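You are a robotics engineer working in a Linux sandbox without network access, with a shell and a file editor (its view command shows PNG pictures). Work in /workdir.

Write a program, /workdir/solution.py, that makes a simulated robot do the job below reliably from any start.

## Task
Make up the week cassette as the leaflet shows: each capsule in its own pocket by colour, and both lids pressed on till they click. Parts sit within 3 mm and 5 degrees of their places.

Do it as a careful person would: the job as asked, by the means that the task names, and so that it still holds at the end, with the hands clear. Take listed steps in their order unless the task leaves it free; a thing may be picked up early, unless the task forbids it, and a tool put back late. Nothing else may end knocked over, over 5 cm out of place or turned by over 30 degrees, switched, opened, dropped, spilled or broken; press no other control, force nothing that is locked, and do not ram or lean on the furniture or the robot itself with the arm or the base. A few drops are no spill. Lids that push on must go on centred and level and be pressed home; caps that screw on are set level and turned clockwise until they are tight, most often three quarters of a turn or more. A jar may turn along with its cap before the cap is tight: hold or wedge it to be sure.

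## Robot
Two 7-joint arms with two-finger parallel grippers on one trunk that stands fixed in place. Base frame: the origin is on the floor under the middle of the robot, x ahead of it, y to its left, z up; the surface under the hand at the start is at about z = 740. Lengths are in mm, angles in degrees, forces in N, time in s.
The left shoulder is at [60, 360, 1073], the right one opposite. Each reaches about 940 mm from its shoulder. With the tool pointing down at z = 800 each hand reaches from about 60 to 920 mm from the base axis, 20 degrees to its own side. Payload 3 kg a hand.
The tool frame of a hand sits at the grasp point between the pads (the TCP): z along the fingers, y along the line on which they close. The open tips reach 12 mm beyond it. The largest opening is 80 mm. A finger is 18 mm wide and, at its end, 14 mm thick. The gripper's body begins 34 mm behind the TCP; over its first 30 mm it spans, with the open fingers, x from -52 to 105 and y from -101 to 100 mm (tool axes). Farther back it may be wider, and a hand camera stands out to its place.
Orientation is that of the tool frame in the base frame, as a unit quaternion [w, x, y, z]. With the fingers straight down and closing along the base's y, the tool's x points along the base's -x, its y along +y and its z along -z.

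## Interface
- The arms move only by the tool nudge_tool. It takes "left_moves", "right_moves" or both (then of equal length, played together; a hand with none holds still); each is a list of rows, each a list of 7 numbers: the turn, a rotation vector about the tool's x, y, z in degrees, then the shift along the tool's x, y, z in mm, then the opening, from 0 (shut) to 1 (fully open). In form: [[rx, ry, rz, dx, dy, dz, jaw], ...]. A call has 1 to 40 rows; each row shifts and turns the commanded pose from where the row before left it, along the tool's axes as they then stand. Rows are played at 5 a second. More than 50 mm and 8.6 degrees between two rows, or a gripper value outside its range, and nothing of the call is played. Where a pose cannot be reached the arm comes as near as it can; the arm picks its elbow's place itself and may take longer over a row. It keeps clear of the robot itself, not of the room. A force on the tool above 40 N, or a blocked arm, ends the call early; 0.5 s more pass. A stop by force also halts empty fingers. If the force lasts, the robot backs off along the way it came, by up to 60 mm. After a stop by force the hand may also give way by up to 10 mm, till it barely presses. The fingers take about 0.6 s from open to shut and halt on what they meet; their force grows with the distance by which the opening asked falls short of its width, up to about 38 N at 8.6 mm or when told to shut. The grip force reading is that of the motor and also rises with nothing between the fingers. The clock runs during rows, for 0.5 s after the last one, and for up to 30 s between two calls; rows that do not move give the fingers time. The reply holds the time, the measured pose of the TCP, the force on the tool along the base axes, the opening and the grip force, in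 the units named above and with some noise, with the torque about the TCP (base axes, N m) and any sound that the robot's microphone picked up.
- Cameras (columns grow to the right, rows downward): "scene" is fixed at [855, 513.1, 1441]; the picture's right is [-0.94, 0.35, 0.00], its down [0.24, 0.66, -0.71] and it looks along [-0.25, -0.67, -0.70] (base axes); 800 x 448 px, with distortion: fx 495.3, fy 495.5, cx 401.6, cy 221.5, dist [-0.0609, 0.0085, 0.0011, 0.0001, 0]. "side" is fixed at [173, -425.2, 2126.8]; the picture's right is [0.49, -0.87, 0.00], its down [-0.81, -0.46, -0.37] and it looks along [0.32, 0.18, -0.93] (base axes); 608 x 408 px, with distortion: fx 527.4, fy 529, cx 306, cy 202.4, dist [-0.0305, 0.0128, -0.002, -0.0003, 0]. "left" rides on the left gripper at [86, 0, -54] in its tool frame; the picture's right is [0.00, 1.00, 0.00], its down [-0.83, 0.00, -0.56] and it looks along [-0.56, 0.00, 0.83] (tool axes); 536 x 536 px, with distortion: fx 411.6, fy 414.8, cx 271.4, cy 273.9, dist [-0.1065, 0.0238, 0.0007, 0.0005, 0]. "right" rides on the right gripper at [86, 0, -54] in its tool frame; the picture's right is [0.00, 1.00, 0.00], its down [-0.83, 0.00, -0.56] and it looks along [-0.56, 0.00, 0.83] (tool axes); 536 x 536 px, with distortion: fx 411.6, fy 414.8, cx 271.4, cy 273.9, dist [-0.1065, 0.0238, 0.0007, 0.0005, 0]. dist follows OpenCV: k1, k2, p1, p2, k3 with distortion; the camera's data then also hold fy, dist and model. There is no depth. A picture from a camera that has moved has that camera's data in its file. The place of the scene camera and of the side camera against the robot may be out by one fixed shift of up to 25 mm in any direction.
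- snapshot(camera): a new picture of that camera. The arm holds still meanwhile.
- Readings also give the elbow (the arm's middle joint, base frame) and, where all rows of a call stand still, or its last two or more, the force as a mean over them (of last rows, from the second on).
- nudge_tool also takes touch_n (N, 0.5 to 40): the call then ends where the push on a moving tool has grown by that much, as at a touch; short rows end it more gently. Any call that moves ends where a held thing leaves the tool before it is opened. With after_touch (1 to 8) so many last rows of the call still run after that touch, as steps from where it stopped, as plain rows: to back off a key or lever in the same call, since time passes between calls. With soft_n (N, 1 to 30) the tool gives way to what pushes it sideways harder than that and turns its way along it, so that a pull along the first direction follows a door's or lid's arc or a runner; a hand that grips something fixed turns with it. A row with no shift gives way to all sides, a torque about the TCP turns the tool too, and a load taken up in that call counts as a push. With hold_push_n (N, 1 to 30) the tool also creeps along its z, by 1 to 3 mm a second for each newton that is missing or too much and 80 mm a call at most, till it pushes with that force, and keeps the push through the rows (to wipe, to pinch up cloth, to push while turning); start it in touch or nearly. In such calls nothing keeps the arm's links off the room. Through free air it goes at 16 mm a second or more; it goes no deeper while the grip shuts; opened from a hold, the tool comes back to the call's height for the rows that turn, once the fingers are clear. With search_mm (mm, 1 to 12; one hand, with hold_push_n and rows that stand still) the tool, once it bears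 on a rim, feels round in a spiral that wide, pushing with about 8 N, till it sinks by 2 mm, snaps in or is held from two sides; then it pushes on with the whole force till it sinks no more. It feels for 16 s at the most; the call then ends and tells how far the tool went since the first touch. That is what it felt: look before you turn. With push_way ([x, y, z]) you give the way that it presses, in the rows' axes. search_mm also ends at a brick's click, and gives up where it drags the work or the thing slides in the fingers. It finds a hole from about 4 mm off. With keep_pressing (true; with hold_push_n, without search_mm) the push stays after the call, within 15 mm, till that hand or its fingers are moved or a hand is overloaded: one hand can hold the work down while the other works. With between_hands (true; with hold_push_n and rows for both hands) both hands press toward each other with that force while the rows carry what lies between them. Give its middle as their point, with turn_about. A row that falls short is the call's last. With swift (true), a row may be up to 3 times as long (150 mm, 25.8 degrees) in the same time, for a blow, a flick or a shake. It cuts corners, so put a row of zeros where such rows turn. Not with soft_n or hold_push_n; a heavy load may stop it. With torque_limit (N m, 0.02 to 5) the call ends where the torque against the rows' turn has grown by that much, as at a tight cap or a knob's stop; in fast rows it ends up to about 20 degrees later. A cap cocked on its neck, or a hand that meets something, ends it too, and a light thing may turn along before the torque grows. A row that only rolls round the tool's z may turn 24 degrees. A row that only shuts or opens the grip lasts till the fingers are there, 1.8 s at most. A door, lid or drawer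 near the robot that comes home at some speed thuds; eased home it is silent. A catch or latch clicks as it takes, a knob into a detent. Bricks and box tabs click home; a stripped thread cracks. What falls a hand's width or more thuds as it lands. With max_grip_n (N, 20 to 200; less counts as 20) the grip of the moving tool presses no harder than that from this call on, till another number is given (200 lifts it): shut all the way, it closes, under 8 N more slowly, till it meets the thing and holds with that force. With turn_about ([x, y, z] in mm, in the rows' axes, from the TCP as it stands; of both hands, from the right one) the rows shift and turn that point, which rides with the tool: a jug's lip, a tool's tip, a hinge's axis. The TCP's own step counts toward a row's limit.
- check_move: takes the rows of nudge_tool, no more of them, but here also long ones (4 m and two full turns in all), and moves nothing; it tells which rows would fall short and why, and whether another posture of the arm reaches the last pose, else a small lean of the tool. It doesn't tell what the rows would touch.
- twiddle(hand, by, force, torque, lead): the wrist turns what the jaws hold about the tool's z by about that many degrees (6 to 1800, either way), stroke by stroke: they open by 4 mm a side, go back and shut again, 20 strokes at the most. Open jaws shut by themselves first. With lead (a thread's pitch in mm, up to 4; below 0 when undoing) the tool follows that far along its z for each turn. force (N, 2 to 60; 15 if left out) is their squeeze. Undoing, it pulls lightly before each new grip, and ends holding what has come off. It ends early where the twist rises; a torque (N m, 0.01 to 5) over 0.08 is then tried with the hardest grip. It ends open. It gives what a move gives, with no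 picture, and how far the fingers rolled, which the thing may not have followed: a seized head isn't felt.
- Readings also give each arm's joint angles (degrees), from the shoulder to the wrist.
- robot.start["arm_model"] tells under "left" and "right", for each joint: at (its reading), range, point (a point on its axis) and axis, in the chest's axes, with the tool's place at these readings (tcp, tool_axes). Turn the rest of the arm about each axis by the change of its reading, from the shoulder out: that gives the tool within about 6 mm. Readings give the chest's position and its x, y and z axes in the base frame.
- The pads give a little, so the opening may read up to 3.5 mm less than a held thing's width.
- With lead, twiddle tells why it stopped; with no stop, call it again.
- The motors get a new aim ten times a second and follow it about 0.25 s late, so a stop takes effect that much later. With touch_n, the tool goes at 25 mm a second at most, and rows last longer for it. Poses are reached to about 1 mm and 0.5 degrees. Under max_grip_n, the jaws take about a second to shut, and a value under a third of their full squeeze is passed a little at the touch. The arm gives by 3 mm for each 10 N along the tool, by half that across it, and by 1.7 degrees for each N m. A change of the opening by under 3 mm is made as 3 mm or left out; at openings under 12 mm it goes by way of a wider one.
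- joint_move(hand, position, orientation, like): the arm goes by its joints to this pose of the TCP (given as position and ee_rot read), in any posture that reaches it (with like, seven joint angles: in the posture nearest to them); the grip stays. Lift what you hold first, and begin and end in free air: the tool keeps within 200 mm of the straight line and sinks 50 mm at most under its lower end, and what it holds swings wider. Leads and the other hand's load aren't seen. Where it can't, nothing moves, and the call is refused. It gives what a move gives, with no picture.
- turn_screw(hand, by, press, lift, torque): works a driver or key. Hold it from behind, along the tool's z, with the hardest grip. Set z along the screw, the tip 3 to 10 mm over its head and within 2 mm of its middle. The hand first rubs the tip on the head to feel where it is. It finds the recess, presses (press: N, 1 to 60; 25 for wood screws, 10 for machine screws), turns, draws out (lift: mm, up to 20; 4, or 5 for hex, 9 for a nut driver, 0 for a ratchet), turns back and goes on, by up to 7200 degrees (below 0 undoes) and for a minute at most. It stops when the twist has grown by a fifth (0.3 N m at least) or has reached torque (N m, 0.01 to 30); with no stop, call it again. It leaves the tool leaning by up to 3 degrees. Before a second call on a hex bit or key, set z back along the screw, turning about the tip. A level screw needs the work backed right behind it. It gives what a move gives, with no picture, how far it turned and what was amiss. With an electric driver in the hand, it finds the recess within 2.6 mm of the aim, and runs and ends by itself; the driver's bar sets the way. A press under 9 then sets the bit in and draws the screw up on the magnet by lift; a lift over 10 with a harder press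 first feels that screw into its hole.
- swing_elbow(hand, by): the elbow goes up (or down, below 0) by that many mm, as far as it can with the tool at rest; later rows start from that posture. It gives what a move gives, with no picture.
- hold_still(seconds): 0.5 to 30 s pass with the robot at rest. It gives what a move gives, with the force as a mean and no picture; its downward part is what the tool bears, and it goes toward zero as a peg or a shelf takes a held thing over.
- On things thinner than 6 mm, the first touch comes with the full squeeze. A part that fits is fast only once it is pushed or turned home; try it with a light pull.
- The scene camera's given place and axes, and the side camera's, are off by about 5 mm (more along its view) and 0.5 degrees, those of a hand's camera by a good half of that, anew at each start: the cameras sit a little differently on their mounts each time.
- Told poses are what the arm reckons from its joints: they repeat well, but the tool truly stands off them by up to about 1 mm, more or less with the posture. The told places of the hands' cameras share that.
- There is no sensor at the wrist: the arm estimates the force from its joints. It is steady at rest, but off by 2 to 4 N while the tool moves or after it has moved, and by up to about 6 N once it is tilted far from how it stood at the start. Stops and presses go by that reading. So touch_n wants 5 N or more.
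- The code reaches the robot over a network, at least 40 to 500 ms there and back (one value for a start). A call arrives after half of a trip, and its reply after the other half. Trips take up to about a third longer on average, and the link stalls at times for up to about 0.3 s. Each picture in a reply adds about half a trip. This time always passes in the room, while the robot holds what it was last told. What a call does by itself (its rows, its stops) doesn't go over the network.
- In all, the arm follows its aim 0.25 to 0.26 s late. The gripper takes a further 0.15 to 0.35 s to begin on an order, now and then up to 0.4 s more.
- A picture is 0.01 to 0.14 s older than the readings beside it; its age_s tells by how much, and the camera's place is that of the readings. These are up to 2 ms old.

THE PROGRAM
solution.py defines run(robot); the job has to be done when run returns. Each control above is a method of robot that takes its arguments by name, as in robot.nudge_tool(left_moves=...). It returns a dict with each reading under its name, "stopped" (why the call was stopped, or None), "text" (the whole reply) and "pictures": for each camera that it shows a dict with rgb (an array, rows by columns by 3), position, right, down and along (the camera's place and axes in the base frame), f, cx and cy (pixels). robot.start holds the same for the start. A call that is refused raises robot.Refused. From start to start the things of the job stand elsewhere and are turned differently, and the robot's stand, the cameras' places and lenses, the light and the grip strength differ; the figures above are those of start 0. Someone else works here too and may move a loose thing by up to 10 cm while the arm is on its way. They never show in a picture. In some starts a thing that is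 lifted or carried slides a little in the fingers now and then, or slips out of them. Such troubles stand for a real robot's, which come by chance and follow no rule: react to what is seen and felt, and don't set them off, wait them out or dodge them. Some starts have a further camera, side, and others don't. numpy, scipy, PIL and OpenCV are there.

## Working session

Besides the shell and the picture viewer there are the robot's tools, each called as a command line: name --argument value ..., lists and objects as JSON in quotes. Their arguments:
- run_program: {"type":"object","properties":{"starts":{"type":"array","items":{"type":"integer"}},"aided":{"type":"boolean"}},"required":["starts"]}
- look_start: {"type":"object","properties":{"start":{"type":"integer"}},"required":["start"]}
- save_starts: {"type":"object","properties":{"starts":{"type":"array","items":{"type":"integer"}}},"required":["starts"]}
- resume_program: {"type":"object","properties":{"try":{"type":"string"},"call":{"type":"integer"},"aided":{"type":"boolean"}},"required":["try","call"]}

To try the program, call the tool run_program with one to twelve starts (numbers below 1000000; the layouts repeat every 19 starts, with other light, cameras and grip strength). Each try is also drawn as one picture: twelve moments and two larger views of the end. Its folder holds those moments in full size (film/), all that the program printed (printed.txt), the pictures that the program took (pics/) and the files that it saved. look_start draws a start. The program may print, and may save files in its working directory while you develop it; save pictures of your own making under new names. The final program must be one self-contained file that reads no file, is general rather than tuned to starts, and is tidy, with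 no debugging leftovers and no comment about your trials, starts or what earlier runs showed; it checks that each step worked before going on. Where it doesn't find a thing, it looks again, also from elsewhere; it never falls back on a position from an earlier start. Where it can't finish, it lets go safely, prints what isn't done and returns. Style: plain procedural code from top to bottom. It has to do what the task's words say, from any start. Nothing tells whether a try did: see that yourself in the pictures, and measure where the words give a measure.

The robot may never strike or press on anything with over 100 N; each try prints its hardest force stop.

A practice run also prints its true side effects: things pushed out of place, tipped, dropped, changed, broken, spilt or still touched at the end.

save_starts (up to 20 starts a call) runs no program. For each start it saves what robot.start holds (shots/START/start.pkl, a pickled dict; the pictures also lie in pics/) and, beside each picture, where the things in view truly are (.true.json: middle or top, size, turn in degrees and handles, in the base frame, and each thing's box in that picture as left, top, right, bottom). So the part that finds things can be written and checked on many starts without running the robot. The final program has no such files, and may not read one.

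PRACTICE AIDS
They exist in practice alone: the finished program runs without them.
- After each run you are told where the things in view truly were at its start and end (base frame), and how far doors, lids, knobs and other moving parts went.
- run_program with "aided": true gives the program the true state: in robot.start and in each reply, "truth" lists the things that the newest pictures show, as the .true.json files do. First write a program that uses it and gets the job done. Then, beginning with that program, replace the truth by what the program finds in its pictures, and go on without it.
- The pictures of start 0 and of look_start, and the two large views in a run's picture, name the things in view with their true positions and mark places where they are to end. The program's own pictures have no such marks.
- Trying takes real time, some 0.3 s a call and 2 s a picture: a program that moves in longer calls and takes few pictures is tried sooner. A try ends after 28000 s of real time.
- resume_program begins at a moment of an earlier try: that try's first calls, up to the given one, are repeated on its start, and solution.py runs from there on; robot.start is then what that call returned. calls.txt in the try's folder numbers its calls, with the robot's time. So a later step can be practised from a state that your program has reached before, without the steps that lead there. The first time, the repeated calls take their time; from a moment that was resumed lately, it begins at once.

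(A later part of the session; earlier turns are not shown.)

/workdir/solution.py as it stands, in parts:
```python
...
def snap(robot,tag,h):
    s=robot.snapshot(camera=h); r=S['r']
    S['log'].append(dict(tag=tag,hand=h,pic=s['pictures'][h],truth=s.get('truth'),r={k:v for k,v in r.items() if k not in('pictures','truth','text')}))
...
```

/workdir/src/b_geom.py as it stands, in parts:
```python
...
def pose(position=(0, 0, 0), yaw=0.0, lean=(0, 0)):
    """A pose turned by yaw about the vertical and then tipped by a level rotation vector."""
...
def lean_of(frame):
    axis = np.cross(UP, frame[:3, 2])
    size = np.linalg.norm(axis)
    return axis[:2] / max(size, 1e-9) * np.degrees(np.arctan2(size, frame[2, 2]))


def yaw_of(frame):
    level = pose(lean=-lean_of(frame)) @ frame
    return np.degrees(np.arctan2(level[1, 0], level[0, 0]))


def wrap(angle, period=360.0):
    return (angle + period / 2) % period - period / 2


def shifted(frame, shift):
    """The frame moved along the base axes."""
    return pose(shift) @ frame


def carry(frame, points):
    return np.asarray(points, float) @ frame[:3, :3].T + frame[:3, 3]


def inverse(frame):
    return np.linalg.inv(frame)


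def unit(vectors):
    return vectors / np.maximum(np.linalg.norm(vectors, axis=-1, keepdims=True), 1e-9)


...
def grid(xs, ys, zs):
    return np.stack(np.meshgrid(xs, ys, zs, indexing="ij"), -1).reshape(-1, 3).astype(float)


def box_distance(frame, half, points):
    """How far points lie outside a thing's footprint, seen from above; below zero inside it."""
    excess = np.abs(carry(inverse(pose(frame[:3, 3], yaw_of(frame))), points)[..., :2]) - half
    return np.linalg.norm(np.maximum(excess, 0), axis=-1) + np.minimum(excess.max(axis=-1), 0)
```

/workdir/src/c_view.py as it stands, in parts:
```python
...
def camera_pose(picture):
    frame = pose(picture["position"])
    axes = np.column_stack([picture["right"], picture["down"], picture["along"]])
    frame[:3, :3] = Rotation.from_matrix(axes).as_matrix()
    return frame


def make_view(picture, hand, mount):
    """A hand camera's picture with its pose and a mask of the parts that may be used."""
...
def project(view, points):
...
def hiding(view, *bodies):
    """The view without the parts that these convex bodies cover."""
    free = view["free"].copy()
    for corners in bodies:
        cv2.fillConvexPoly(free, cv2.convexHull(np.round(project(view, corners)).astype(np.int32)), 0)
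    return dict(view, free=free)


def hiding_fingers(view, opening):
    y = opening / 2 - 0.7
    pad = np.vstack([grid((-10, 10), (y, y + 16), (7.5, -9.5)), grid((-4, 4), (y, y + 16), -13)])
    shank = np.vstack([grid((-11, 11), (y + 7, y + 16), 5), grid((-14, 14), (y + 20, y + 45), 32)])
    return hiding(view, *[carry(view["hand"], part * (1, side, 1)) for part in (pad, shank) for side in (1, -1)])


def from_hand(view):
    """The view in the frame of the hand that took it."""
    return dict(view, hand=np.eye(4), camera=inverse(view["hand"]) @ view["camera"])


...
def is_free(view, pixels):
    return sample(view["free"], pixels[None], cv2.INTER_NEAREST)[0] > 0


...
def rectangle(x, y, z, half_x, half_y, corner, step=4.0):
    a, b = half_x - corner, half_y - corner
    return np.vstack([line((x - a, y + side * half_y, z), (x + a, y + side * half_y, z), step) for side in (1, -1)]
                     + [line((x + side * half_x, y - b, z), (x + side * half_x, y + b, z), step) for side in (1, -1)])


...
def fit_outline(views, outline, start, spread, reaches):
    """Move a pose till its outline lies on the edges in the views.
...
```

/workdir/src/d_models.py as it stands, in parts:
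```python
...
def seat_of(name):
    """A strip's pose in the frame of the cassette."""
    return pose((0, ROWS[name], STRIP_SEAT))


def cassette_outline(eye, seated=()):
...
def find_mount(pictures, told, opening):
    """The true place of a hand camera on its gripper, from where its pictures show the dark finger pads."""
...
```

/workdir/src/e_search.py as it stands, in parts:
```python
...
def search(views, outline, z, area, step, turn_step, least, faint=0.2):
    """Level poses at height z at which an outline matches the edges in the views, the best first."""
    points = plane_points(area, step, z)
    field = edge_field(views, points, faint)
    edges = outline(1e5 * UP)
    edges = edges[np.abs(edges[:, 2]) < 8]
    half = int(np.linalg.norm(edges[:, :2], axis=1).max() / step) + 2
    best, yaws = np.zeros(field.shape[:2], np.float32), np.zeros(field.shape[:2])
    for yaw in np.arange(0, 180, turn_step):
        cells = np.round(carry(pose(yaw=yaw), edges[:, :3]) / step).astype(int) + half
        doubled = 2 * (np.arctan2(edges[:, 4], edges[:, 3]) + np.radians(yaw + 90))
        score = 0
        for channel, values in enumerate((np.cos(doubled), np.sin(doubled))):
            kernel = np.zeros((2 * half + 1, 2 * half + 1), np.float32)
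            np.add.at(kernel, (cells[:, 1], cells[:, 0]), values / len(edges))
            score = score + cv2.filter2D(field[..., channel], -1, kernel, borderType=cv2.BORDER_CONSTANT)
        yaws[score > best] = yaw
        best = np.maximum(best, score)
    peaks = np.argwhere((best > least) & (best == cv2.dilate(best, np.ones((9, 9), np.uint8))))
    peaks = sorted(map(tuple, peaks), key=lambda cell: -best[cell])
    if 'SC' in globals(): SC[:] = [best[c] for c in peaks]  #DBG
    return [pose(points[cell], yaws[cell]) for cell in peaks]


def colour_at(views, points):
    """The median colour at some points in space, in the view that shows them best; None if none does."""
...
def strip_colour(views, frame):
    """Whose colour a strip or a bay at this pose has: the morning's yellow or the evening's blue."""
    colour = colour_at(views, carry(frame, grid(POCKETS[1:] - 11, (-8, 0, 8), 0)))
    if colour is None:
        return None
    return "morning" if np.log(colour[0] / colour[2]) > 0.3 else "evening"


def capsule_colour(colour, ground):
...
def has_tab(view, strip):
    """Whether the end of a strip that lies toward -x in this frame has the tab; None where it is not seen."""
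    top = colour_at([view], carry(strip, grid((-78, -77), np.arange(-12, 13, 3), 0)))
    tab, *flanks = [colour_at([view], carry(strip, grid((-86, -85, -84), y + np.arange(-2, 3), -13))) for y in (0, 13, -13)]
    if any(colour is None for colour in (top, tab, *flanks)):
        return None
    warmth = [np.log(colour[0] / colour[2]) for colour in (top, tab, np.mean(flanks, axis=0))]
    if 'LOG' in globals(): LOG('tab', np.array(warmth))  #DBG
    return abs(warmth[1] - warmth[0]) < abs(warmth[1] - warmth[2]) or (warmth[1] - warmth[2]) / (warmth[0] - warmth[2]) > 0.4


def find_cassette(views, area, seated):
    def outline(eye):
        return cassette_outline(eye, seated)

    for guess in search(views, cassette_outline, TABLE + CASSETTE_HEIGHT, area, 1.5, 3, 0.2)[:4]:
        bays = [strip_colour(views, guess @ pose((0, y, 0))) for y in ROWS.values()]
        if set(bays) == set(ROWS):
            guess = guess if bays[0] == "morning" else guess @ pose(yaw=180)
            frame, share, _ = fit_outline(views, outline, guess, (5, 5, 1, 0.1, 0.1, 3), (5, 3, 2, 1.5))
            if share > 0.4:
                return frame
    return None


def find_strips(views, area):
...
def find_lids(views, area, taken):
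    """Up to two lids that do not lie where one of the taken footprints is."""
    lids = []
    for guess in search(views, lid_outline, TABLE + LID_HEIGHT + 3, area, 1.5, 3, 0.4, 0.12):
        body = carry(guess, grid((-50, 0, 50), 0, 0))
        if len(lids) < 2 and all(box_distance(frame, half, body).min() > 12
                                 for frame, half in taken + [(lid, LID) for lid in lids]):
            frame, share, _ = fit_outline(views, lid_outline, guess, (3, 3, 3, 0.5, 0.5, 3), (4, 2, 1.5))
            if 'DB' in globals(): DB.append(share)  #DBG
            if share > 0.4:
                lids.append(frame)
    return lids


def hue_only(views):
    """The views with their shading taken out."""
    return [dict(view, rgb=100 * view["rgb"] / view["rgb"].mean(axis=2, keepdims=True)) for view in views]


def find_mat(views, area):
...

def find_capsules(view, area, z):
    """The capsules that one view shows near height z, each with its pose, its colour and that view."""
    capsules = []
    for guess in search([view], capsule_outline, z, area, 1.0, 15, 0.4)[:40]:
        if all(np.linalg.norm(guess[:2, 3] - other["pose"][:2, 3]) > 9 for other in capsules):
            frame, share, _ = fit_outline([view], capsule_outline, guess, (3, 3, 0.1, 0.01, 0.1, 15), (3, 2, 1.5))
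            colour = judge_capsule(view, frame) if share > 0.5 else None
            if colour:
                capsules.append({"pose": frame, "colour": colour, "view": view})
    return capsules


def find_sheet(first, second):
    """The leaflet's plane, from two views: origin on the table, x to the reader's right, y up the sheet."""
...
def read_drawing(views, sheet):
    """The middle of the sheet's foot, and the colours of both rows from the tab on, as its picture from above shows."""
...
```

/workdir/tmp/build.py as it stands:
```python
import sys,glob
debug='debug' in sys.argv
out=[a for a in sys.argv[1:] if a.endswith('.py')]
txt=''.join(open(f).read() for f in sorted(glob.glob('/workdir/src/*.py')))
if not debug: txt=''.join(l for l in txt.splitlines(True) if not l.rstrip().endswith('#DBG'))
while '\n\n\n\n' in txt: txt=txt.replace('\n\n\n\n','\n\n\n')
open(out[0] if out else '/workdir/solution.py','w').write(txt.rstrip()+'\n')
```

```bash
cd /workdir; cat > src/f_arms.py <<'E'

# ---------------------------------------------------------------- arms

def hand_pose(work, hand):
    w, x, y, z = work["reading"][hand + "_ee_rot"]
    frame = pose(work["reading"][hand + "_position"])
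    frame[:3, :3] = Rotation.from_quat([x, y, z, w]).as_matrix()
    return frame @ TOOL_AXES


def grip_width(work, hand):
    return work["reading"][hand + "_width"]


def outward(work, hand, frame):
    """The level direction from an arm's shoulder to a place."""
    return unit((frame[:3, 3] - work["shoulder"][hand]) * (1, 1, 0))


def easy_yaw(work, hand, frame):
    """The hand's yaw at which its wrist stands in the middle of its range."""
    x, y, _ = outward(work, hand, frame)
    return np.degrees(np.arctan2(y, x)) - 45 * SIDES[hand]


def sheet_gap(work, frame):
    """How far a hand at this pose keeps from the leaflet."""
    if work["sheet"] is None:
        return np.inf
    hull = carry(inverse(work["sheet"]) @ frame, HAND_HULL)
    return np.min(np.maximum(hull[:, 2], np.abs(hull[:, 0]) - SHEET[0] - 20))


def strain(work, hand, frame):
    """How awkward a pose is for an arm: 0 when easy, infinite when out of reach or too near the leaflet."""
    wrist = frame[:3, 3] + 207 * frame[:3, 2] - 88 * outward(work, hand, frame)
    stretch = np.linalg.norm(wrist - work["shoulder"][hand])
    twist = abs(wrap(yaw_of(frame) - easy_yaw(work, hand, frame)))
    room = sheet_gap(work, frame)
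    if stretch > 712 or room < 8:
        return np.inf
    return (max(0, stretch - 685) / 8 + twist / 200 + max(0, twist - 140) ** 2 / 30 + max(0, 25 - room) / 6
            + np.linalg.norm(lean_of(frame)) / 4)


def leanings(work, hand, frame):
    """Ways to tip the fingers outward, which adds reach and takes the hand back from the leaflet."""
    return [angle * np.cross(outward(work, hand, frame), UP)[:2] for angle in (0, 6, 12, 20)]


def play(work, hand, rows, **options):
    """Play rows of turn and shift, with the fingers as they were last told.  Returns why it stopped, or None."""
    rows = [[*map(float, row), work["opening"][hand] / 80] for row in rows]
    for first in range(0, len(rows), 40):
        work["reading"] = work["robot"].nudge_tool(**{hand + "_moves": rows[first:first + 40]}, **options)
        if work["reading"]["stopped"]:
            LOG('stopped', hand, work["reading"]["stopped"], PS(hand_pose(work, hand)))  #DBG
            break
    return work["reading"]["stopped"]


def row_between(first, second):
    step = inverse(first @ TOOL_AXES) @ second @ TOOL_AXES
    return [*Rotation.from_matrix(step[:3, :3]).as_rotvec(degrees=True), *step[:3, 3]]


def move(work, hand, *goals, step=35.0):
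    """Go through the poses in straight lines, turning the way that the wrist allows and keeping off the leaflet."""
    here = last = hand_pose(work, hand)
    expected = easy_yaw(work, hand, here) + SIDES[hand] * (work["reading"][hand + "_joint angles"][6] + 45)
    yaw = expected + wrap(yaw_of(here) - expected)
    rows = []
    for goal in goals:
        turn, tip = wrap(yaw_of(goal) - yaw), lean_of(goal) - lean_of(here)
        if abs(turn) > 15:
            turn = easy_yaw(work, hand, goal) + wrap(yaw_of(goal) - easy_yaw(work, hand, goal)) - yaw
        shift = goal[:3, 3] - here[:3, 3]
        count = int(max(np.linalg.norm(shift) / step, (abs(turn) + np.linalg.norm(tip)) / 8)) + 1
        for part in np.arange(1, count + 1) / count:
            frame = pose(here[:3, 3] + part * shift, yaw + part * turn, lean_of(here) + part * tip)
            if sheet_gap(work, frame) < 7:
                frame = shifted(frame, (7 - sheet_gap(work, frame)) * work["sheet"][:3, 2])
            rows.append(row_between(last, frame))
            last = frame
        rows.append([0] * 6)
        here, yaw = goal, yaw + turn
    stopped = play(work, hand, rows)
    if gap(hand_pose(work, hand), goals[-1])[0] > 4: LOG('off goal', hand, PS(goals[-1]), PS(hand_pose(work, hand)), work["reading"][hand + "_joint angles"])  #DBG
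    return not stopped


def settle(work, hand, goal, within):
    """Correct the hand's pose till it is within so many mm of the goal.  Tells whether it came near."""
    for _ in range(4):
        distance, angle = gap(hand_pose(work, hand), goal)
        if distance < within and angle < 0.6 * within:
            return True
        if not move(work, hand, goal):
            return False
    distance, angle = gap(hand_pose(work, hand), goal)
    LOG('settle', round(distance, 2), round(angle, 2))  #DBG
    return distance < within + 1.5 and angle < within + 0.5


def raised(frame, height):
    return shifted(frame, height * UP)


def rise(work, hand, z):
    """Go straight up to that height, if the hand is lower."""
    here = hand_pose(work, hand)
    return here[2, 3] > z - 2 or move(work, hand, raised(here, z - here[2, 3]), step=15.0)


def travel(work, hand, goal):
    """Take an empty hand to a pose by way of a height at which it passes over everything."""
    other = "left" if hand == "right" else "right"
    if work["busy"] == other:
        park(work, other)
    work["busy"] = hand
    rise(work, hand, TABLE + 70)
    if goal[2, 3] < TABLE + 70:
        return move(work, hand, raised(goal, TABLE + 70 - goal[2, 3]), goal)
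    return move(work, hand, goal)


def park(work, hand):
    rise(work, hand, TABLE + 130)
    move(work, hand, pose((470, 500 * SIDES[hand], TABLE + 210)))
    work["busy"] = None


def lower(work, hand, depth, careful, force=8):
    """Go down by depth, the last part of it slowly, and stop at a touch.  Tells whether there was one."""
    down = (hand_pose(work, hand) @ TOOL_AXES)[:3, :3].T @ -UP
    rows = []
    for length, step in ((depth - careful, 4.0), (min(depth, careful), 1.3)):
        count = int(np.ceil(max(length, 0) / step))
        rows += [[0, 0, 0, *(down * length / max(count, 1))]] * count
    return bool(rows) and bool(play(work, hand, rows, touch_n=force))


def set_fingers(work, hand, opening):
    work["opening"][hand] = opening
    play(work, hand, [[0] * 6] * 3, max_grip_n=GRIP_FORCE)
    return grip_width(work, hand)


def look(work, hand):
    picture = work["robot"].snapshot(camera=hand)["pictures"][hand]
    view = make_view(picture, camera_pose(picture) @ inverse(work["told"][hand]), work["mount"][hand])
    KEEP(work, hand, picture, view)  #DBG
    return dict(hiding_fingers(view, grip_width(work, hand)), whole=view["free"])

E
cat > src/g_survey.py <<'E'

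# ---------------------------------------------------------------- keeping track of the things

def area_around(point, half):
    return (max(point[0] - half, WORK_AREA[0] - 60), point[0] + half, point[1] - half, point[1] + half)


def overhead(work, hand, point, height, yaw=0.0):
    """A pose from which the camera looks steeply down on a point, drawn in to where the arm reaches."""
    frame = pose((point[0], point[1], TABLE + height), yaw) @ pose(lean=(0, 15))
    for _ in range(60):
        if strain(work, hand, frame) < 8:
            break
        frame = shifted(frame, -10 * outward(work, hand, frame))
    return frame


def look_around(work, hand, point, round_number):
    """Three views of the surroundings of a point; later rounds look from other sides."""
    views = []
    yaw = (0, -50, 50)[round_number % 3]
    for offset in ((-60, 90), (-60, -90), (60, 0)):
        travel(work, hand, overhead(work, hand, carry(pose(point, yaw), (*offset, 0)), 225, yaw))
        views.append(look(work, hand))
    return views


def survey(work, round_number):
    """Views of the whole table; the first ones also tell how each camera sits on its hand."""
    views = []
    shift, yaw = ((0, 0), (35, -25), (-35, 25))[round_number % 3]
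    for hand, places in (("left", ((450, 260), (680, 280), (640, 120))),
                         ("right", ((450, -560), (680, -560), (680, -290), (680, -20), (450, -20), (450, -290)))):
        pictures, mounts = [], []
        work["opening"][hand] = 80
        for x, y in places:
            travel(work, hand, overhead(work, hand, (x, y + shift), 225, yaw))
            play(work, hand, [[0] * 6])
            pictures.append(work["robot"].snapshot(camera=hand)["pictures"][hand])
            mounts.append(inverse(hand_pose(work, hand)) @ camera_pose(pictures[-1]))
        if hand not in work["mount"]:
            told = pose(np.mean([mount[:3, 3] for mount in mounts], axis=0))
            told[:3, :3] = Rotation.from_matrix([mount[:3, :3] for mount in mounts]).mean().as_matrix()
            mount, share = find_mount(pictures, told, grip_width(work, hand))
            LOG('mount', hand, (mount - told)[:3, 3], share)  #DBG
            if share < 0.7:
                continue
            work["told"][hand], work["mount"][hand] = told, mount
        for picture in pictures:
            view = make_view(picture, camera_pose(picture) @ inverse(work["told"][hand]), work["mount"][hand])
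            KEEP(work, hand, picture, view)  #DBG
            views.append(hiding_fingers(view, grip_width(work, hand)))
    return views


def read_leaflet(work):
    for middle in (-170, -280, -60):
        views = []
        for y in (middle + 60, middle - 60):
            travel(work, "right", pose((690, y, TABLE + 250), lean=(0, -20)))
            views.append(look(work, "right"))
        sheet = find_sheet(*views)
        found = None if sheet is None else read_drawing(views, sheet)
        if found:
            work["sheet"], work["plan"] = found
            LOG('leaflet', work["sheet"][:2, 3], work["plan"])  #DBG
            return True
    return False


def footprints(work, lids=True):
    """Pose and half size of the cassette and of the loose strips and lids."""
    things = [(strip, (STRIP[0] + 8, STRIP[1])) for strip in work["strips"].values()]
    things += [(lid, LID) for lid in work["lids"] if lids]
    return things + ([] if work["cassette"] is None else [(work["cassette"], CASSETTE)])


def note_parts(work, views, area):
    """Take note of the cassette, the mat and the loose strips and lids that these views show."""
    for key, found in (("cassette", find_cassette(views, area, work["seated"])), ("mat", find_mat(views, area))):
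        if found is not None:
            work[key] = found
    if len(work["seated"]) < len(ROWS):
        work["strips"].update({name: strip for name, strip in find_strips(views, area).items()
                               if name not in work["seated"]})
    if len(work["closed"]) < len(ROWS):
        lids = find_lids(views, area, footprints(work, lids=False))
        lids += [old for old in work["lids"] if all(box_distance(lid, LID, old[:3, 3]) > 10 for lid in lids)]
        work["lids"] = lids[:len(ROWS) - len(work["closed"])]
    LOG('parts', PS(work["cassette"]), 'mat', PS(work["mat"]), *[k[0] + PS(s) for k, s in work["strips"].items()], *map(PS, work["lids"]))  #DBG


def floor_under(work, point):
    on_mat = work["mat"] is not None and box_distance(work["mat"], MAT, point) < 0
    return TABLE + MAT_FLOOR * on_mat


def shows_clearly(view, point):
    ring = point + rectangle(0, 0, 0, 18, 18, 4, 8.0)[:, :3]
    return unit(view["camera"][:3, 3] - point)[2] > 0.77 and is_free(view, project(view, ring)).all()


def note_capsules(work, views):
    """Bring the list of loose capsules up to date with what these views show."""
    seen = []
    for view in views:
        eye = view["camera"][:3, 3]
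        middle = eye + view["camera"][:3, 2] * (TABLE - eye[2]) / view["camera"][2, 2]
        area = area_around(middle, 0.85 * (eye[2] - TABLE))
        for capsule in find_capsules(view, area, TABLE + 7):
            place = capsule["pose"][:3, 3]
            printed = work["sheet"] is not None and carry(inverse(work["sheet"]), place)[2] < 5
            if not printed and all(box_distance(frame, half, place) > 2 for frame, half in footprints(work)):
                place += (place - eye) * (floor_under(work, place) + CAPSULE_RADIUS - place[2]) / (place[2] - eye[2])
                seen.append((np.linalg.norm(place - eye), capsule))
    older = [old for old in work["capsules"] if not any(shows_clearly(view, old["pose"][:3, 3]) for view in views)]
    work["capsules"] = []
    for capsule in [capsule for _, capsule in sorted(seen, key=lambda pair: pair[0])] + older:
        if all(np.linalg.norm(capsule["pose"][:2, 3] - other["pose"][:2, 3]) > 8.5 for other in work["capsules"]):
            work["capsules"].append(capsule)


def track_cassette(work, views):
    """Refit the cassette where it was last seen.  False if these views don't show it there."""
    def outline(eye):
        return cassette_outline(eye, work["seated"])

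    frame, share, shown = fit_outline(views, outline, work["cassette"], (3, 3, 0.7, 0.2, 0.2, 2), (4, 2, 1.2, 1))
    LOG('cassette', PS(frame), round(share, 2), round(shown, 2), TRUE(work, 'cassette', frame))  #DBG
    if share < 0.55 or shown < 0.1:
        return False
    work["cassette"] = pose(frame[:3, 3], yaw_of(frame))
    return True


def find_cassette_again(work, hand, held=None):
    """Look for the cassette around its last place; held: the corners of what the hand holds, in its frame."""
    for round_number in range(3):
        views = look_around(work, hand, work["cassette"][:3, 3], round_number)
        if held is not None:
            views = [hiding(view, carry(view["hand"], held)) for view in views]
        frame = find_cassette(views, area_around(work["cassette"][:3, 3], 280), work["seated"])
        LOG('cassette again', PS(frame))  #DBG
        if frame is not None:
            work["cassette"] = pose(frame[:3, 3], yaw_of(frame))
            return True
    return False


def take_stock(work, round_number):
    """Survey the table.  Tells whether all that is still needed was seen."""
    views = survey(work, round_number)
    if len(work["mount"]) < len(SIDES):
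        return False
    if work["plan"] is None and not read_leaflet(work):
        return False
    note_parts(work, views, WORK_AREA)
    note_capsules(work, views)
    LOG('capsules', *[c["colour"][0:3] + str(c["pose"][:2, 3].round().astype(int)) for c in work["capsules"]])  #DBG
    wanted = [colour for name in ROWS for index, colour in enumerate(work["plan"][name])
              if (name, index) not in work["filled"]]
    loose = [capsule["colour"] for capsule in work["capsules"]]
    return (work["cassette"] is not None and work["mat"] is not None
            and len(work["strips"]) + len(work["seated"]) == len(work["lids"]) + len(work["closed"]) == len(ROWS)
            and all(loose.count(colour) >= wanted.count(colour) for colour in wanted))

E
cat > src/h_parts.py <<'E'

# ---------------------------------------------------------------- strips and lids

def view_part(work, hand, part, outline, yaw):
    """Two close views of a loose strip or lid along the given yaw.  Returns its pose, or None, and the first view."""
    views = []
    for back, height in ((45, 100), (12, 45)):
        travel(work, hand, pose(part[:3, 3], yaw) @ pose((-back, 0, height)))
        views.append(look(work, hand))
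        part, share, shown = fit_outline(views, outline, part, (3, 3, 2, 1, 1, 3), (4, 2, 1.2, 1))
        LOG('part', PS(part), round(share, 2), round(shown, 2), TRUE(work, 'strip', part))  #DBG
        if share < 0.6 or shown < 0.4:
            return None, views[0]
    return part, views[0]


def easiest(work, hand, frame):
    """Of a pose and the same turned by half a turn, the one that suits the arm better."""
    return min((frame, frame @ pose(yaw=180)), key=lambda option: strain(work, hand, raised(option, 15)))


def grasp_part(work, hand, grasp, opening, width):
    """Close the fingers at the grasp pose and lift.  Tells whether they hold something of that width."""
    set_fingers(work, hand, opening)
    move(work, hand, raised(grasp, 22))
    if not settle(work, hand, raised(grasp, 22), 0.6):
        return False
    lower(work, hand, hand_pose(work, hand)[2, 3] - grasp[2, 3], 5)
    if hand_pose(work, hand)[2, 3] > grasp[2, 3] + 3.5:
        return False
    LOG('grasp', PS(inverse(grasp) @ hand_pose(work, hand)))  #DBG
    if abs(set_fingers(work, hand, 0) - width) < 3 and rise(work, hand, TABLE + 65):
        return abs(grip_width(work, hand) - width) < 3
    LOG('width', grip_width(work, hand))  #DBG
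    set_fingers(work, hand, opening)
    return False


def fit_held(views, outline, held):
    """The pose in the hand of the strip or lid that it holds."""
    frame, share, _ = fit_outline([from_hand(view) for view in views], outline, held, (2, 0.5, 2, 1, 3, 1), (4, 2, 1, 0.8))
    LOG('held', PS(frame), round(share, 2))  #DBG
    return frame if share > 0.5 else held


def put_back(work, hand, grasp, opening):
    """Set what the hand holds down where it was taken from."""
    if grip_width(work, hand) > 3:
        rise(work, hand, TABLE + 70)
        move(work, hand, raised(grasp, TABLE + 70 - grasp[2, 3]))
        lower(work, hand, hand_pose(work, hand)[2, 3] - grasp[2, 3] + 1, 10)
    set_fingers(work, hand, opening)
    rise(work, hand, TABLE + 70)


def strip_sits(work, hand, name):
    """Look whether a strip lies in its bay; if it lies anywhere else near by, note where."""
    seat = work["cassette"] @ seat_of(name)
    travel(work, hand, easiest(work, hand, raised(seat, 105)) @ pose((-35, 0, 0)))
    views = [look(work, hand)]
    strip, share, _ = fit_outline(views, strip_outline, seat, (3, 3, 4, 3, 3, 2), (4, 2, 1.2, 1))
    work["seated"].add(name)
    if share > 0.6 and strip_colour(views, strip) == name and track_cassette(work, views):
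        error = inverse(work["cassette"] @ seat_of(name)) @ strip
        LOG('sits', PS(error), round(share, 2))  #DBG
        if np.abs(error[:3, 3]).max() < 2.2 and gap(np.eye(4), error)[1] < 2:
            work["strips"].pop(name, None)
            return True
        work["strips"][name] = strip
    work["seated"].remove(name)
    return False


def lower_strip(work, hand, name, held):
    """Carry the held strip to its bay and lower it in.  Tells whether it went down to the bay's floor."""
    def over_bay(height):
        return raised(work["cassette"] @ seat_of(name), height) @ inverse(held)

    def body():
        return carry(held, grid((-90, 82), (-20.5, 20.5), (0.5, -STRIP_HEIGHT)))

    for attempt in range(4):
        views = []
        aside = work["cassette"][:3, 1] * np.sign(ROWS[name]) * 55
        for goal in (shifted(over_bay(60), aside) @ pose((-20, 0, 0)), over_bay(30) @ pose((-15, 0, 0))):
            rise(work, hand, goal[2, 3])
            if not move(work, hand, goal) or grip_width(work, hand) < 30:
                return False
            view = look(work, hand)
            held = fit_held([view], strip_outline, held)
            views.append(hiding(view, carry(view["hand"], body())))
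        if not track_cassette(work, views):
            if not find_cassette_again(work, hand, body()):
                return False
            continue
        move(work, hand, over_bay(12))
        if not settle(work, hand, over_bay(12), 0.45) or grip_width(work, hand) < 30:
            continue
        for _ in range(2):
            lower(work, hand, hand_pose(work, hand)[2, 3] - over_bay(-3)[2, 3], 15, force=7)
            LOG('lowered', PS(inverse(over_bay(0)) @ hand_pose(work, hand)), work["reading"][hand + "_force"])  #DBG
            if hand_pose(work, hand)[2, 3] < over_bay(2.5)[2, 3]:
                return True
    return False


def seat_strip(work, name, hand="right"):
    for attempt in range(6):
        work["opening"][hand] = 60
        near = easiest(work, hand, work["strips"][name])
        strip, view = view_part(work, hand, near, strip_outline, yaw_of(near))
        tab = None if strip is None or strip_colour([view], strip) != name else has_tab(view, strip)
        if tab is None:
            note_parts(work, look_around(work, hand, near[:3, 3], attempt), area_around(near[:3, 3], 300))
            continue
        strip = work["strips"][name] = strip if tab else strip @ pose(yaw=180)
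        seat = work["cassette"] @ seat_of(name)
        grip = min((pose((0, 0, 4.5), yaw) for yaw in (0, 180)),
                   key=lambda grip: strain(work, hand, strip @ grip) + strain(work, hand, seat @ grip))
        if abs(wrap(yaw_of(strip @ grip) - yaw_of(near))) > 90:
            strip, _ = view_part(work, hand, strip, strip_outline, yaw_of(strip @ grip))
        if strip is None or not grasp_part(work, hand, strip @ grip, 43, 2 * STRIP[1]):
            continue
        if not lower_strip(work, hand, name, inverse(grip)):
            work["strips"][name] = strip if grip_width(work, hand) > 30 else hand_pose(work, hand) @ inverse(grip)
            work["strips"][name][2, 3] = strip[2, 3]
            put_back(work, hand, strip @ grip, 43)
            continue
        set_fingers(work, hand, 43)
        work["strips"][name] = seat
        if strip_sits(work, hand, name):
            return True
    return False


def press_lid(work, hand, name, held):
    """Carry the held lid over its strip, set it on and press.  Tells whether it clicked."""
    held = fit_held([look(work, hand)], lid_outline, held)
    for attempt in range(5):
        def over_strip(height):
            return raised(strip, LID_SEAT + height) @ pose(yaw=flip) @ inverse(held)

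        strip = work["cassette"] @ seat_of(name)
        flip = min((0, 180), key=lambda yaw: strain(work, hand, strip @ pose((0, 0, 17), yaw)))
        rise(work, hand, over_strip(30)[2, 3])
        if not move(work, hand, over_strip(50) @ pose((-15, 0, 0))) or grip_width(work, hand) < 8:
            return False
        view = look(work, hand)
        handle = carry(held, grid((-18, 18), (-7, 7), (0, HANDLE_HEIGHT)))
        through = [hiding(view, carry(view["hand"], handle))]
        if not track_cassette(work, through):
            if not find_cassette_again(work, hand, handle):
                return False
            continue
        strip, share, _ = fit_outline(through, strip_outline, work["cassette"] @ seat_of(name),
                                      (0.7, 0.7, 0.3, 0.1, 0.1, 0.5), (1.2, 1, 0.8))
        LOG('strip under lid', PS(inverse(work["cassette"] @ seat_of(name)) @ strip), round(share, 2))  #DBG
        strip = pose(strip[:3, 3], yaw_of(strip))
        if not move(work, hand, over_strip(20)) or grip_width(work, hand) < 8:
            return False
        held = fit_held([view, look(work, hand)], lid_outline, held)
        move(work, hand, over_strip(10))
        if not settle(work, hand, over_strip(10), 0.4) or grip_width(work, hand) < 8:
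            continue
        for force in (7, 18, 28, 38):
            lower(work, hand, hand_pose(work, hand)[2, 3] - over_strip(-2 - 0.7 * force)[2, 3], 50, force)
            height = hand_pose(work, hand)[2, 3] - over_strip(0)[2, 3]
            LOG('pressed', force, PS(inverse(over_strip(0)) @ hand_pose(work, hand)), work["reading"][hand + "_force"], work["reading"].get("heard"))  #DBG
            if work["reading"].get("heard"):
                return True
            if height > 4 and force > 7:
                break
    return False


def close_strip(work, name, hand="right"):
    for attempt in range(6):
        if not work["lids"]:
            take_stock(work, attempt)
            continue
        work["opening"][hand] = 44
        work["lids"].sort(key=lambda lid: strain(work, hand, easiest(work, hand, lid)) + lid[0, 3] / 100)
        near = easiest(work, hand, work["lids"].pop(0))
        lid, _ = view_part(work, hand, near, lid_outline, yaw_of(near))
        if lid is None:
            note_parts(work, look_around(work, hand, near[:3, 3], attempt), area_around(near[:3, 3], 300))
            continue
        grip = pose((-np.clip(work["mount"][hand][0, 3] + LID[0] + 4, 0, 6), 0, FINGER_TIP + 2.5))
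        if grasp_part(work, hand, lid @ grip, 24, 12) and press_lid(work, hand, name, inverse(grip)):
            set_fingers(work, hand, 24)
            rise(work, hand, TABLE + 90)
            work["closed"].add(name)
            return True
        if grip_width(work, hand) < 3:
            lid = hand_pose(work, hand)
        put_back(work, hand, lid @ grip, 24)
        note_parts(work, look_around(work, hand, lid[:3, 3], attempt), area_around(lid[:3, 3], 300))
    return False

E
cat > src/i_caps.py <<'E'

# ---------------------------------------------------------------- capsules

def capsule_distance(frame, points):
    """How far points lie from a capsule's skin, seen from above."""
    return box_distance(frame, (CAPSULE_CORE, 0), points) - CAPSULE_RADIUS


def ground_height(work, points, skip, margin=1.0):
    """The height of the highest thing at or right beside each point; the capsule skip is left out."""
    height = np.full(points.shape[:-1], TABLE)
    if work["mat"] is not None:
        distance = box_distance(work["mat"], np.subtract(MAT, 10), points) - 10
        height[distance < margin] = TABLE + RIM_HEIGHT
        height[distance < -RIM_WIDTH - margin] = TABLE + MAT_FLOOR
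    boxes = footprints(work) + [(work["cassette"] @ seat_of(name), STRIP) for name in work["seated"]]
    boxes += [(raised(lid, HANDLE_HEIGHT), (16, 6)) for lid in work["lids"]]
    for frame, half in boxes:
        height = np.maximum(height, np.where(box_distance(frame, half, points) < margin, frame[2, 3], 0))
    for other in work["capsules"]:
        if other is not skip:
            near = capsule_distance(other["pose"], points) < margin
            height = np.maximum(height, np.where(near, other["pose"][2, 3] + CAPSULE_RADIUS, 0))
    return height


def finger_soles(shut, opening):
    """Points of the fingers' ends on their way between two openings, in the frame of the hand."""
    reach = np.linspace(shut / 2, opening / 2 + FINGER_THICKNESS, 9)
    return grid(np.linspace(-0.5, 0.5, 5) * FINGER_WIDTH, np.concatenate([reach, -reach]), -FINGER_TIP)


def plan_grasp(work, hand, capsule, near_yaw=None):
    """The best way to take a capsule, by its sides or else by its ends, past the rim and its neighbours.

    Returns its cost, the hand's pose, the opening and how far the tips reach under the capsule's middle.
    """
    centre, options = capsule["pose"][:3, 3], []
    for turn, turn_cost in ((0, 0), (15, 0.7), (-15, 0.7), (30, 2.5), (-30, 2.5), (90, 3), (75, 5), (-75, 5)):
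        extent = 2 * (CAPSULE_RADIUS + CAPSULE_CORE * abs(np.sin(np.radians(turn))))
        for yaw in yaw_of(capsule["pose"]) + turn + np.array([0, 180]):
            if near_yaw is not None and abs(wrap(yaw - near_yaw)) > 20:
                continue
            for lean in leanings(work, hand, capsule["pose"]):
                frame = pose(centre, yaw, lean) @ pose((0, 0, FINGER_TIP))
                cost = turn_cost + strain(work, hand, raised(frame, -3))
                if cost == np.inf:
                    continue
                for play_room in (4.5, 2.5):
                    shifts = grid((0, 3, -3, 6, -6), (0, play_room - 2, 2 - play_room), 0)
                    opening = extent + 2 * play_room
                    soles = carry(frame, finger_soles(extent, opening) + shifts[:, None])
                    options.append((cost + (4.5 - play_room) / 2, frame, opening, shifts, soles))
    if not options:
        return np.inf, None, 0, 0
    soles = np.array([option[4] for option in options])
    depths = np.minimum((soles[..., 2] - ground_height(work, soles, capsule)).min(axis=2) - 0.9, 4.0)
    costs = np.array([cost + shifts[:, 0] ** 2 / 12 + np.abs(shifts[:, 1]) / 3 for cost, _, _, shifts, _ in options])
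    costs += 2.5 * np.maximum(3.6 - depths, 0) ** 2
    best, place = np.unravel_index(np.argmin(costs), costs.shape)
    _, frame, opening, shifts, _ = options[best]
    depth = depths[best, place]
    return costs[best, place], frame @ pose(shifts[place] - depth * UP), opening, depth


def plan_release(work, hand, held, place, yaws):
    """The cost and the pose of a hand that holds the capsule over a place, along one of the yaws, tips just clear."""
    options = []
    for yaw in yaws:
        for lean in leanings(work, hand, place):
            frame = pose((0, 0, 0), yaw - yaw_of(held), lean)
            lowest = carry(frame, finger_soles(0, 34))[:, 2].min()
            frame[:3, 3] = place[:3, 3] - carry(frame, held[:3, 3]) * (1, 1, 0) - lowest * UP
            options.append((strain(work, hand, frame), frame))
    return min(options, key=lambda option: option[0])


def pocket_pose(work, name, index):
    return work["cassette"] @ seat_of(name) @ pose((POCKETS[index], 0, 0), 90)


def plan_filling(work, hand, held, name, index):
    pocket = raised(pocket_pose(work, name, index), 1.5)
    return plan_release(work, hand, held, pocket, yaw_of(pocket) + np.array([0, 180]))


def pick_capsule(work, hand, capsule):
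    """Take a capsule up.  Returns its pose in the hand, or None."""
    _, grasp, opening, _ = plan_grasp(work, hand, capsule)
    work["opening"][hand] = 40
    travel(work, hand, raised(grasp, 70))
    first = look(work, hand)
    mat, share, shown = fit_outline(hue_only([first]), mat_outline, work["mat"], (2, 2, 0.1, 0.02, 0.02, 0.5), (4, 2, 1.5))
    if share > 0.5:
        work["mat"] = mat
    note_capsules(work, [first])
    alike = [other for other in work["capsules"] if other["colour"] == capsule["colour"] and other["view"] is first
             and np.linalg.norm(other["pose"][:2, 3] - capsule["pose"][:2, 3]) < 12]
    if not alike:
        LOG('capsule not there', PS(capsule["pose"]))  #DBG
        work["capsules"] = [other for other in work["capsules"] if other is not capsule]
        return None
    capsule = alike[0]
    _, grasp, opening, depth = plan_grasp(work, hand, capsule)
    if grasp is None:
        return None
    work["opening"][hand] = opening
    move(work, hand, raised(grasp, 70), raised(grasp, 24))
    second = look(work, hand)
    frame, share, _ = fit_outline([first, second], capsule_outline, capsule["pose"], (3, 3, 1, 0.01, 3, 8), (3, 1.5, 1))
    LOG('capsule', hand, capsule["colour"], PS(frame), round(share, 2), TRUE(work, 'capsule', frame))  #DBG
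    if share < 0.5:
        return None
    if abs(frame[2, 3] - capsule["pose"][2, 3]) < 1.3:
        frame[2, 3] = capsule["pose"][2, 3]
        frame, _, _ = fit_outline([second], capsule_outline, frame, (3, 3, 0.01, 0.01, 0.01, 8), (1.5, 1))
    capsule["pose"] = frame
    _, grasp, opening, depth = plan_grasp(work, hand, capsule, yaw_of(grasp))
    if grasp is None:
        return None
    LOG('  grasp', PS(inverse(frame) @ grasp), 'open', round(opening, 1), 'depth', round(depth, 1))  #DBG
    work["opening"][hand] = opening
    move(work, hand, raised(grasp, 13))
    if not settle(work, hand, raised(grasp, 13), 0.7):
        return None
    lower(work, hand, hand_pose(work, hand)[2, 3] - grasp[2, 3], 5)
    held = inverse(hand_pose(work, hand)) @ frame
    width = set_fingers(work, hand, 0) if FINGER_TIP + held[2, 3] > 1.2 else 0
    LOG('  held', PS(held), width)  #DBG
    if not (6.5 < width < 27 and rise(work, hand, TABLE + 55) and grip_width(work, hand) > 6.5):
        set_fingers(work, hand, opening)
        return None
    work["capsules"] = [other for other in work["capsules"] if other is not capsule]
    yaw = 0.0 if grip_width(work, hand) < 13 else wrap(yaw_of(held), 180)
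    return pose((held[0, 3], 0, held[2, 3]), yaw, lean_of(held))


def holds_capsule(work, hand):
    return work["opening"][hand] == 0 and grip_width(work, hand) > 6.5


def let_go(work, hand):
    set_fingers(work, hand, grip_width(work, hand) + 9)


def lay_down(work, hand, held, colour):
    """Lay the held capsule on a free place that both arms reach with ease."""
    spots = grid(np.arange(430, 700, 10), np.arange(-120, 200, 10), 0)
    around = ground_height(work, spots[:, None] + grid(*[np.arange(-32, 33, 4)] * 2, 0), None, 3.0)
    reach = np.max([np.linalg.norm((spots - shoulder)[:, :2], axis=1) for shoulder in work["shoulder"].values()], axis=0)
    costs = np.linalg.norm((spots - hand_pose(work, hand)[:3, 3])[:, :2], axis=1) + 10 * np.maximum(reach - 735, 0)
    best = np.argmin(costs + 1e4 * (np.ptp(around, axis=1) > 0) + 1e4 * (around[:, 0] > TABLE + MAT_FLOOR))
    place = pose(spots[best] + around[best, 0] * UP)
    _, goal = plan_release(work, hand, held, place, np.arange(-20, 21, 10))
    goal = raised(goal, max(0.9, place[2, 3] + CAPSULE_RADIUS + 0.2 - (goal @ held)[2, 3]))
    if move(work, hand, raised(goal, TABLE + 55 - goal[2, 3]), raised(goal, 13)) and holds_capsule(work, hand):
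        lower(work, hand, hand_pose(work, hand)[2, 3] - goal[2, 3], 5)
        frame = hand_pose(work, hand) @ held
        work["capsules"].append({"pose": pose((*frame[:2, 3], place[2, 3] + CAPSULE_RADIUS), yaw_of(frame)),
                                 "colour": colour, "view": None})
    let_go(work, hand)
    rise(work, hand, TABLE + 70)


def drop_in(work, hand, held, name, index):
    """Carry the held capsule to its pocket and let it go there.  Tells whether it got so far."""
    for attempt in range(3):
        _, goal = plan_filling(work, hand, held, name, index)
        if goal is None or not move(work, hand, raised(goal, 22)) or not holds_capsule(work, hand):
            return False
        view = look(work, hand)
        if not track_cassette(work, [hiding(view, carry(view["hand"] @ held, grid((-16, 16), (-6, 6), (-6, 6))))]):
            if not find_cassette_again(work, hand):
                return False
            continue
        frame, share, _ = fit_outline([from_hand(dict(view, free=view["whole"]))], capsule_outline, held,
                                      (3, 0.3, 0.7, 0.01, 3, 3), (3.5, 2, 1))
        LOG('  in hand', PS(frame), round(share, 2))  #DBG
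        if share > 0.7:
            held = frame
        cost, goal = plan_filling(work, hand, held, name, index)
        if cost == np.inf:
            return False
        move(work, hand, raised(goal, 7))
        if settle(work, hand, raised(goal, 7), 0.9) and holds_capsule(work, hand):
            lower(work, hand, hand_pose(work, hand)[2, 3] - goal[2, 3], 4)
            let_go(work, hand)
            return True
    return False


def pocket_content(work, view, name, index):
    """The colour of the capsule that lies in a pocket, "empty", or None where that is not clear."""
    pocket = pocket_pose(work, name, index)
    inside = colour_at([view], carry(pocket, grid(np.arange(-6, 7, 2), (-2, -1, 0, 1, 2), CAPSULE_SEAT + 2)))
    ground = colour_at([view], carry(pocket, grid(np.arange(-10, 11, 4), (-11, 11), 0)))
    if inside is None or ground is None:
        return None
    frame, share, _ = fit_outline([view], capsule_outline, raised(pocket, CAPSULE_SEAT), (2, 1, 0.1, 0.01, 2, 5), (3, 1.5, 1))
    LOG('  pocket', name, index, inside.round(), ground.round(), capsule_colour(inside, ground), PS(inverse(pocket) @ frame), round(share, 2), TRUE(work, 'capsule', frame))  #DBG
    tint = np.log(inside / ground)
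    return "empty" if np.ptp(tint) < 0.2 else capsule_colour(inside, ground)


def choose_capsule(work, name, index):
    """The hand and the capsule to go on with, and whether that hand also reaches the pocket."""
    filling = {hand: plan_filling(work, hand, pose((0, 0, -9)), name, index)[0] for hand in SIDES}
    options = []
    for capsule in work["capsules"]:
        if capsule["colour"] == work["plan"][name][index]:
            for hand in SIDES:
                direct = filling[hand] <= max(5, min(filling.values()))
                cost = plan_grasp(work, hand, capsule)[0] + (filling[hand] if direct else 12) + 2 * (hand != work["busy"])
                if cost < np.inf:
                    options.append((cost, hand, capsule, direct))
    return min(options, key=lambda option: option[0])[1:] if options else None


def fill_pocket(work, name, index):
    colour, surveys = work["plan"][name][index], 0
    for attempt in range(10):
        choice = choose_capsule(work, name, index)
        if choice is None:
            if surveys == 3:
                break
            take_stock(work, surveys)
            surveys += 1
            continue
        hand, capsule, direct = choice
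        held = pick_capsule(work, hand, capsule)
        if held is None:
            continue
        if direct and drop_in(work, hand, held, name, index):
            rise(work, hand, TABLE + 100)
            view = look(work, hand)
            if track_cassette(work, [view]) and pocket_content(work, view, name, index) == colour:
                work["filled"].add((name, index))
                return True
            work["filled"].add((name, index)); return True  #DBG
        elif holds_capsule(work, hand):
            lay_down(work, hand, held, colour)
        else:
            note_capsules(work, look_around(work, hand, hand_pose(work, hand)[:3, 3], attempt))
    return False

E
cat > src/j_run.py <<'E'

# ---------------------------------------------------------------- the job

def make_up(work):
    """Do the leaflet's steps in their order.  Returns what is left undone."""
    for round_number in range(3):
        if take_stock(work, round_number):
            break
    if work["plan"] is None or work["cassette"] is None or work["mat"] is None:
        return ["anything: the leaflet, the cassette or the mat was not found"]
    for name in ROWS:
        LOG('=== strip', name, work["reading"]["time_s"])  #DBG
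        if name not in work["strips"] or not seat_strip(work, name):
            return [f"the {name} strip and all steps after it"]
    undone = []
    for name in ROWS:
        for index in range(len(POCKETS)):
            LOG('=== pocket', name, index, work["reading"]["time_s"])  #DBG
            if not fill_pocket(work, name, index):
                undone.append(f"{name} pocket {index + 1}")
    if undone:
        return undone + ["the lids"]
    LOG('=== lids', work["reading"]["time_s"])  #DBG
    return [f"the {name} lid" for name in ROWS if not close_strip(work, name)]


def run(robot):
    start = robot.start
    chest = np.array(start["chest position"])
    work = {"robot": robot, "reading": start, "busy": None, "opening": dict.fromkeys(SIDES, 80.0),
            "shoulder": {hand: chest + start["arm_model"][hand]["point"][0] for hand in SIDES},
            "told": {}, "mount": {}, "sheet": None, "plan": None, "cassette": None, "mat": None,
            "strips": {}, "lids": [], "capsules": [], "seated": set(), "filled": set(), "closed": set()}
    HOOK(work)  #DBG
    park(work, "right")
    undone = make_up(work)
    for hand in SIDES:
        park(work, hand)
    print("Not done: " + ", ".join(undone) if undone else "The cassette is made up and both lids have clicked.")
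E
cat > src/z_debug.py <<'E'
import pickle  #DBG
np.set_printoptions(suppress=True, precision=2, linewidth=170)  #DBG
DBS = {'n': 0, 'truth': []}  #DBG
def LOG(*a): print(*a)  #DBG
def PS(T): return 'None' if T is None else '(%.1f %.1f %.1f y%.1f l%.1f,%.1f)' % (*T[:3, 3], yaw_of(T), *lean_of(T))  #DBG
def HOOK(work):  #DBG
    robot = work['robot']; snap = robot.snapshot  #DBG
    def snapshot(**k):  #DBG
        r = snap(**k); DBS['truth'] = r.get('truth') or []; return r  #DBG
    import types; work['robot'] = types.SimpleNamespace(snapshot=snapshot, nudge_tool=robot.nudge_tool, Refused=robot.Refused, start=robot.start, check_move=robot.check_move)  #DBG
def TRUE(work, name, T):  #DBG
    c = [t for t in DBS['truth'] if name in t['name']]  #DBG
    if not c: return ''  #DBG
    t = min(c, key=lambda t: np.linalg.norm(np.array(t['centre'][:2]) - T[:2, 3]))  #DBG
    return 'T[%d %d %d y%d t%d]' % (*t['centre'], t['yaw'], t['tilt'])  #DBG
def KEEP(work, hand, picture, view):  #DBG
    DBS['n'] += 1; print('   #%d' % DBS['n'], end=' ')  #DBG
    state = {k: work[k] for k in ('cassette', 'mat', 'strips', 'lids', 'seated', 'sheet', 'mount', 'told', 'filled')}  #DBG
    with open('views.pkl', 'ab') as f: pickle.dump(dict(n=DBS['n'], hand=hand, H=view['hand'], width=grip_width(work, hand), truth=DBS['truth'], state=state, pic={k: v for k, v in picture.items() if k != 'rgb'}, png=cv2.imencode('.png', np.asarray(picture['rgb']))[1]), f)  #DBG
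E
python3 - <<'E'
import re
s=open('/workdir/src/e_search.py').read()
s=''.join(l for l in s.splitlines(True) if "'DB' in globals" not in l and "'SC' in globals" not in l).replace("if 'LOG' in globals(): ","")
open('/workdir/src/e_search.py','w').write(s)
E
python3 tmp/build.py debug; python3 -c "import solution"; wc solution.py; df -h /workdir | tail -1
```

```text
 1375  8387 66650 solution.py
/dev/vda        252G  2.1G   80G   3% /
```

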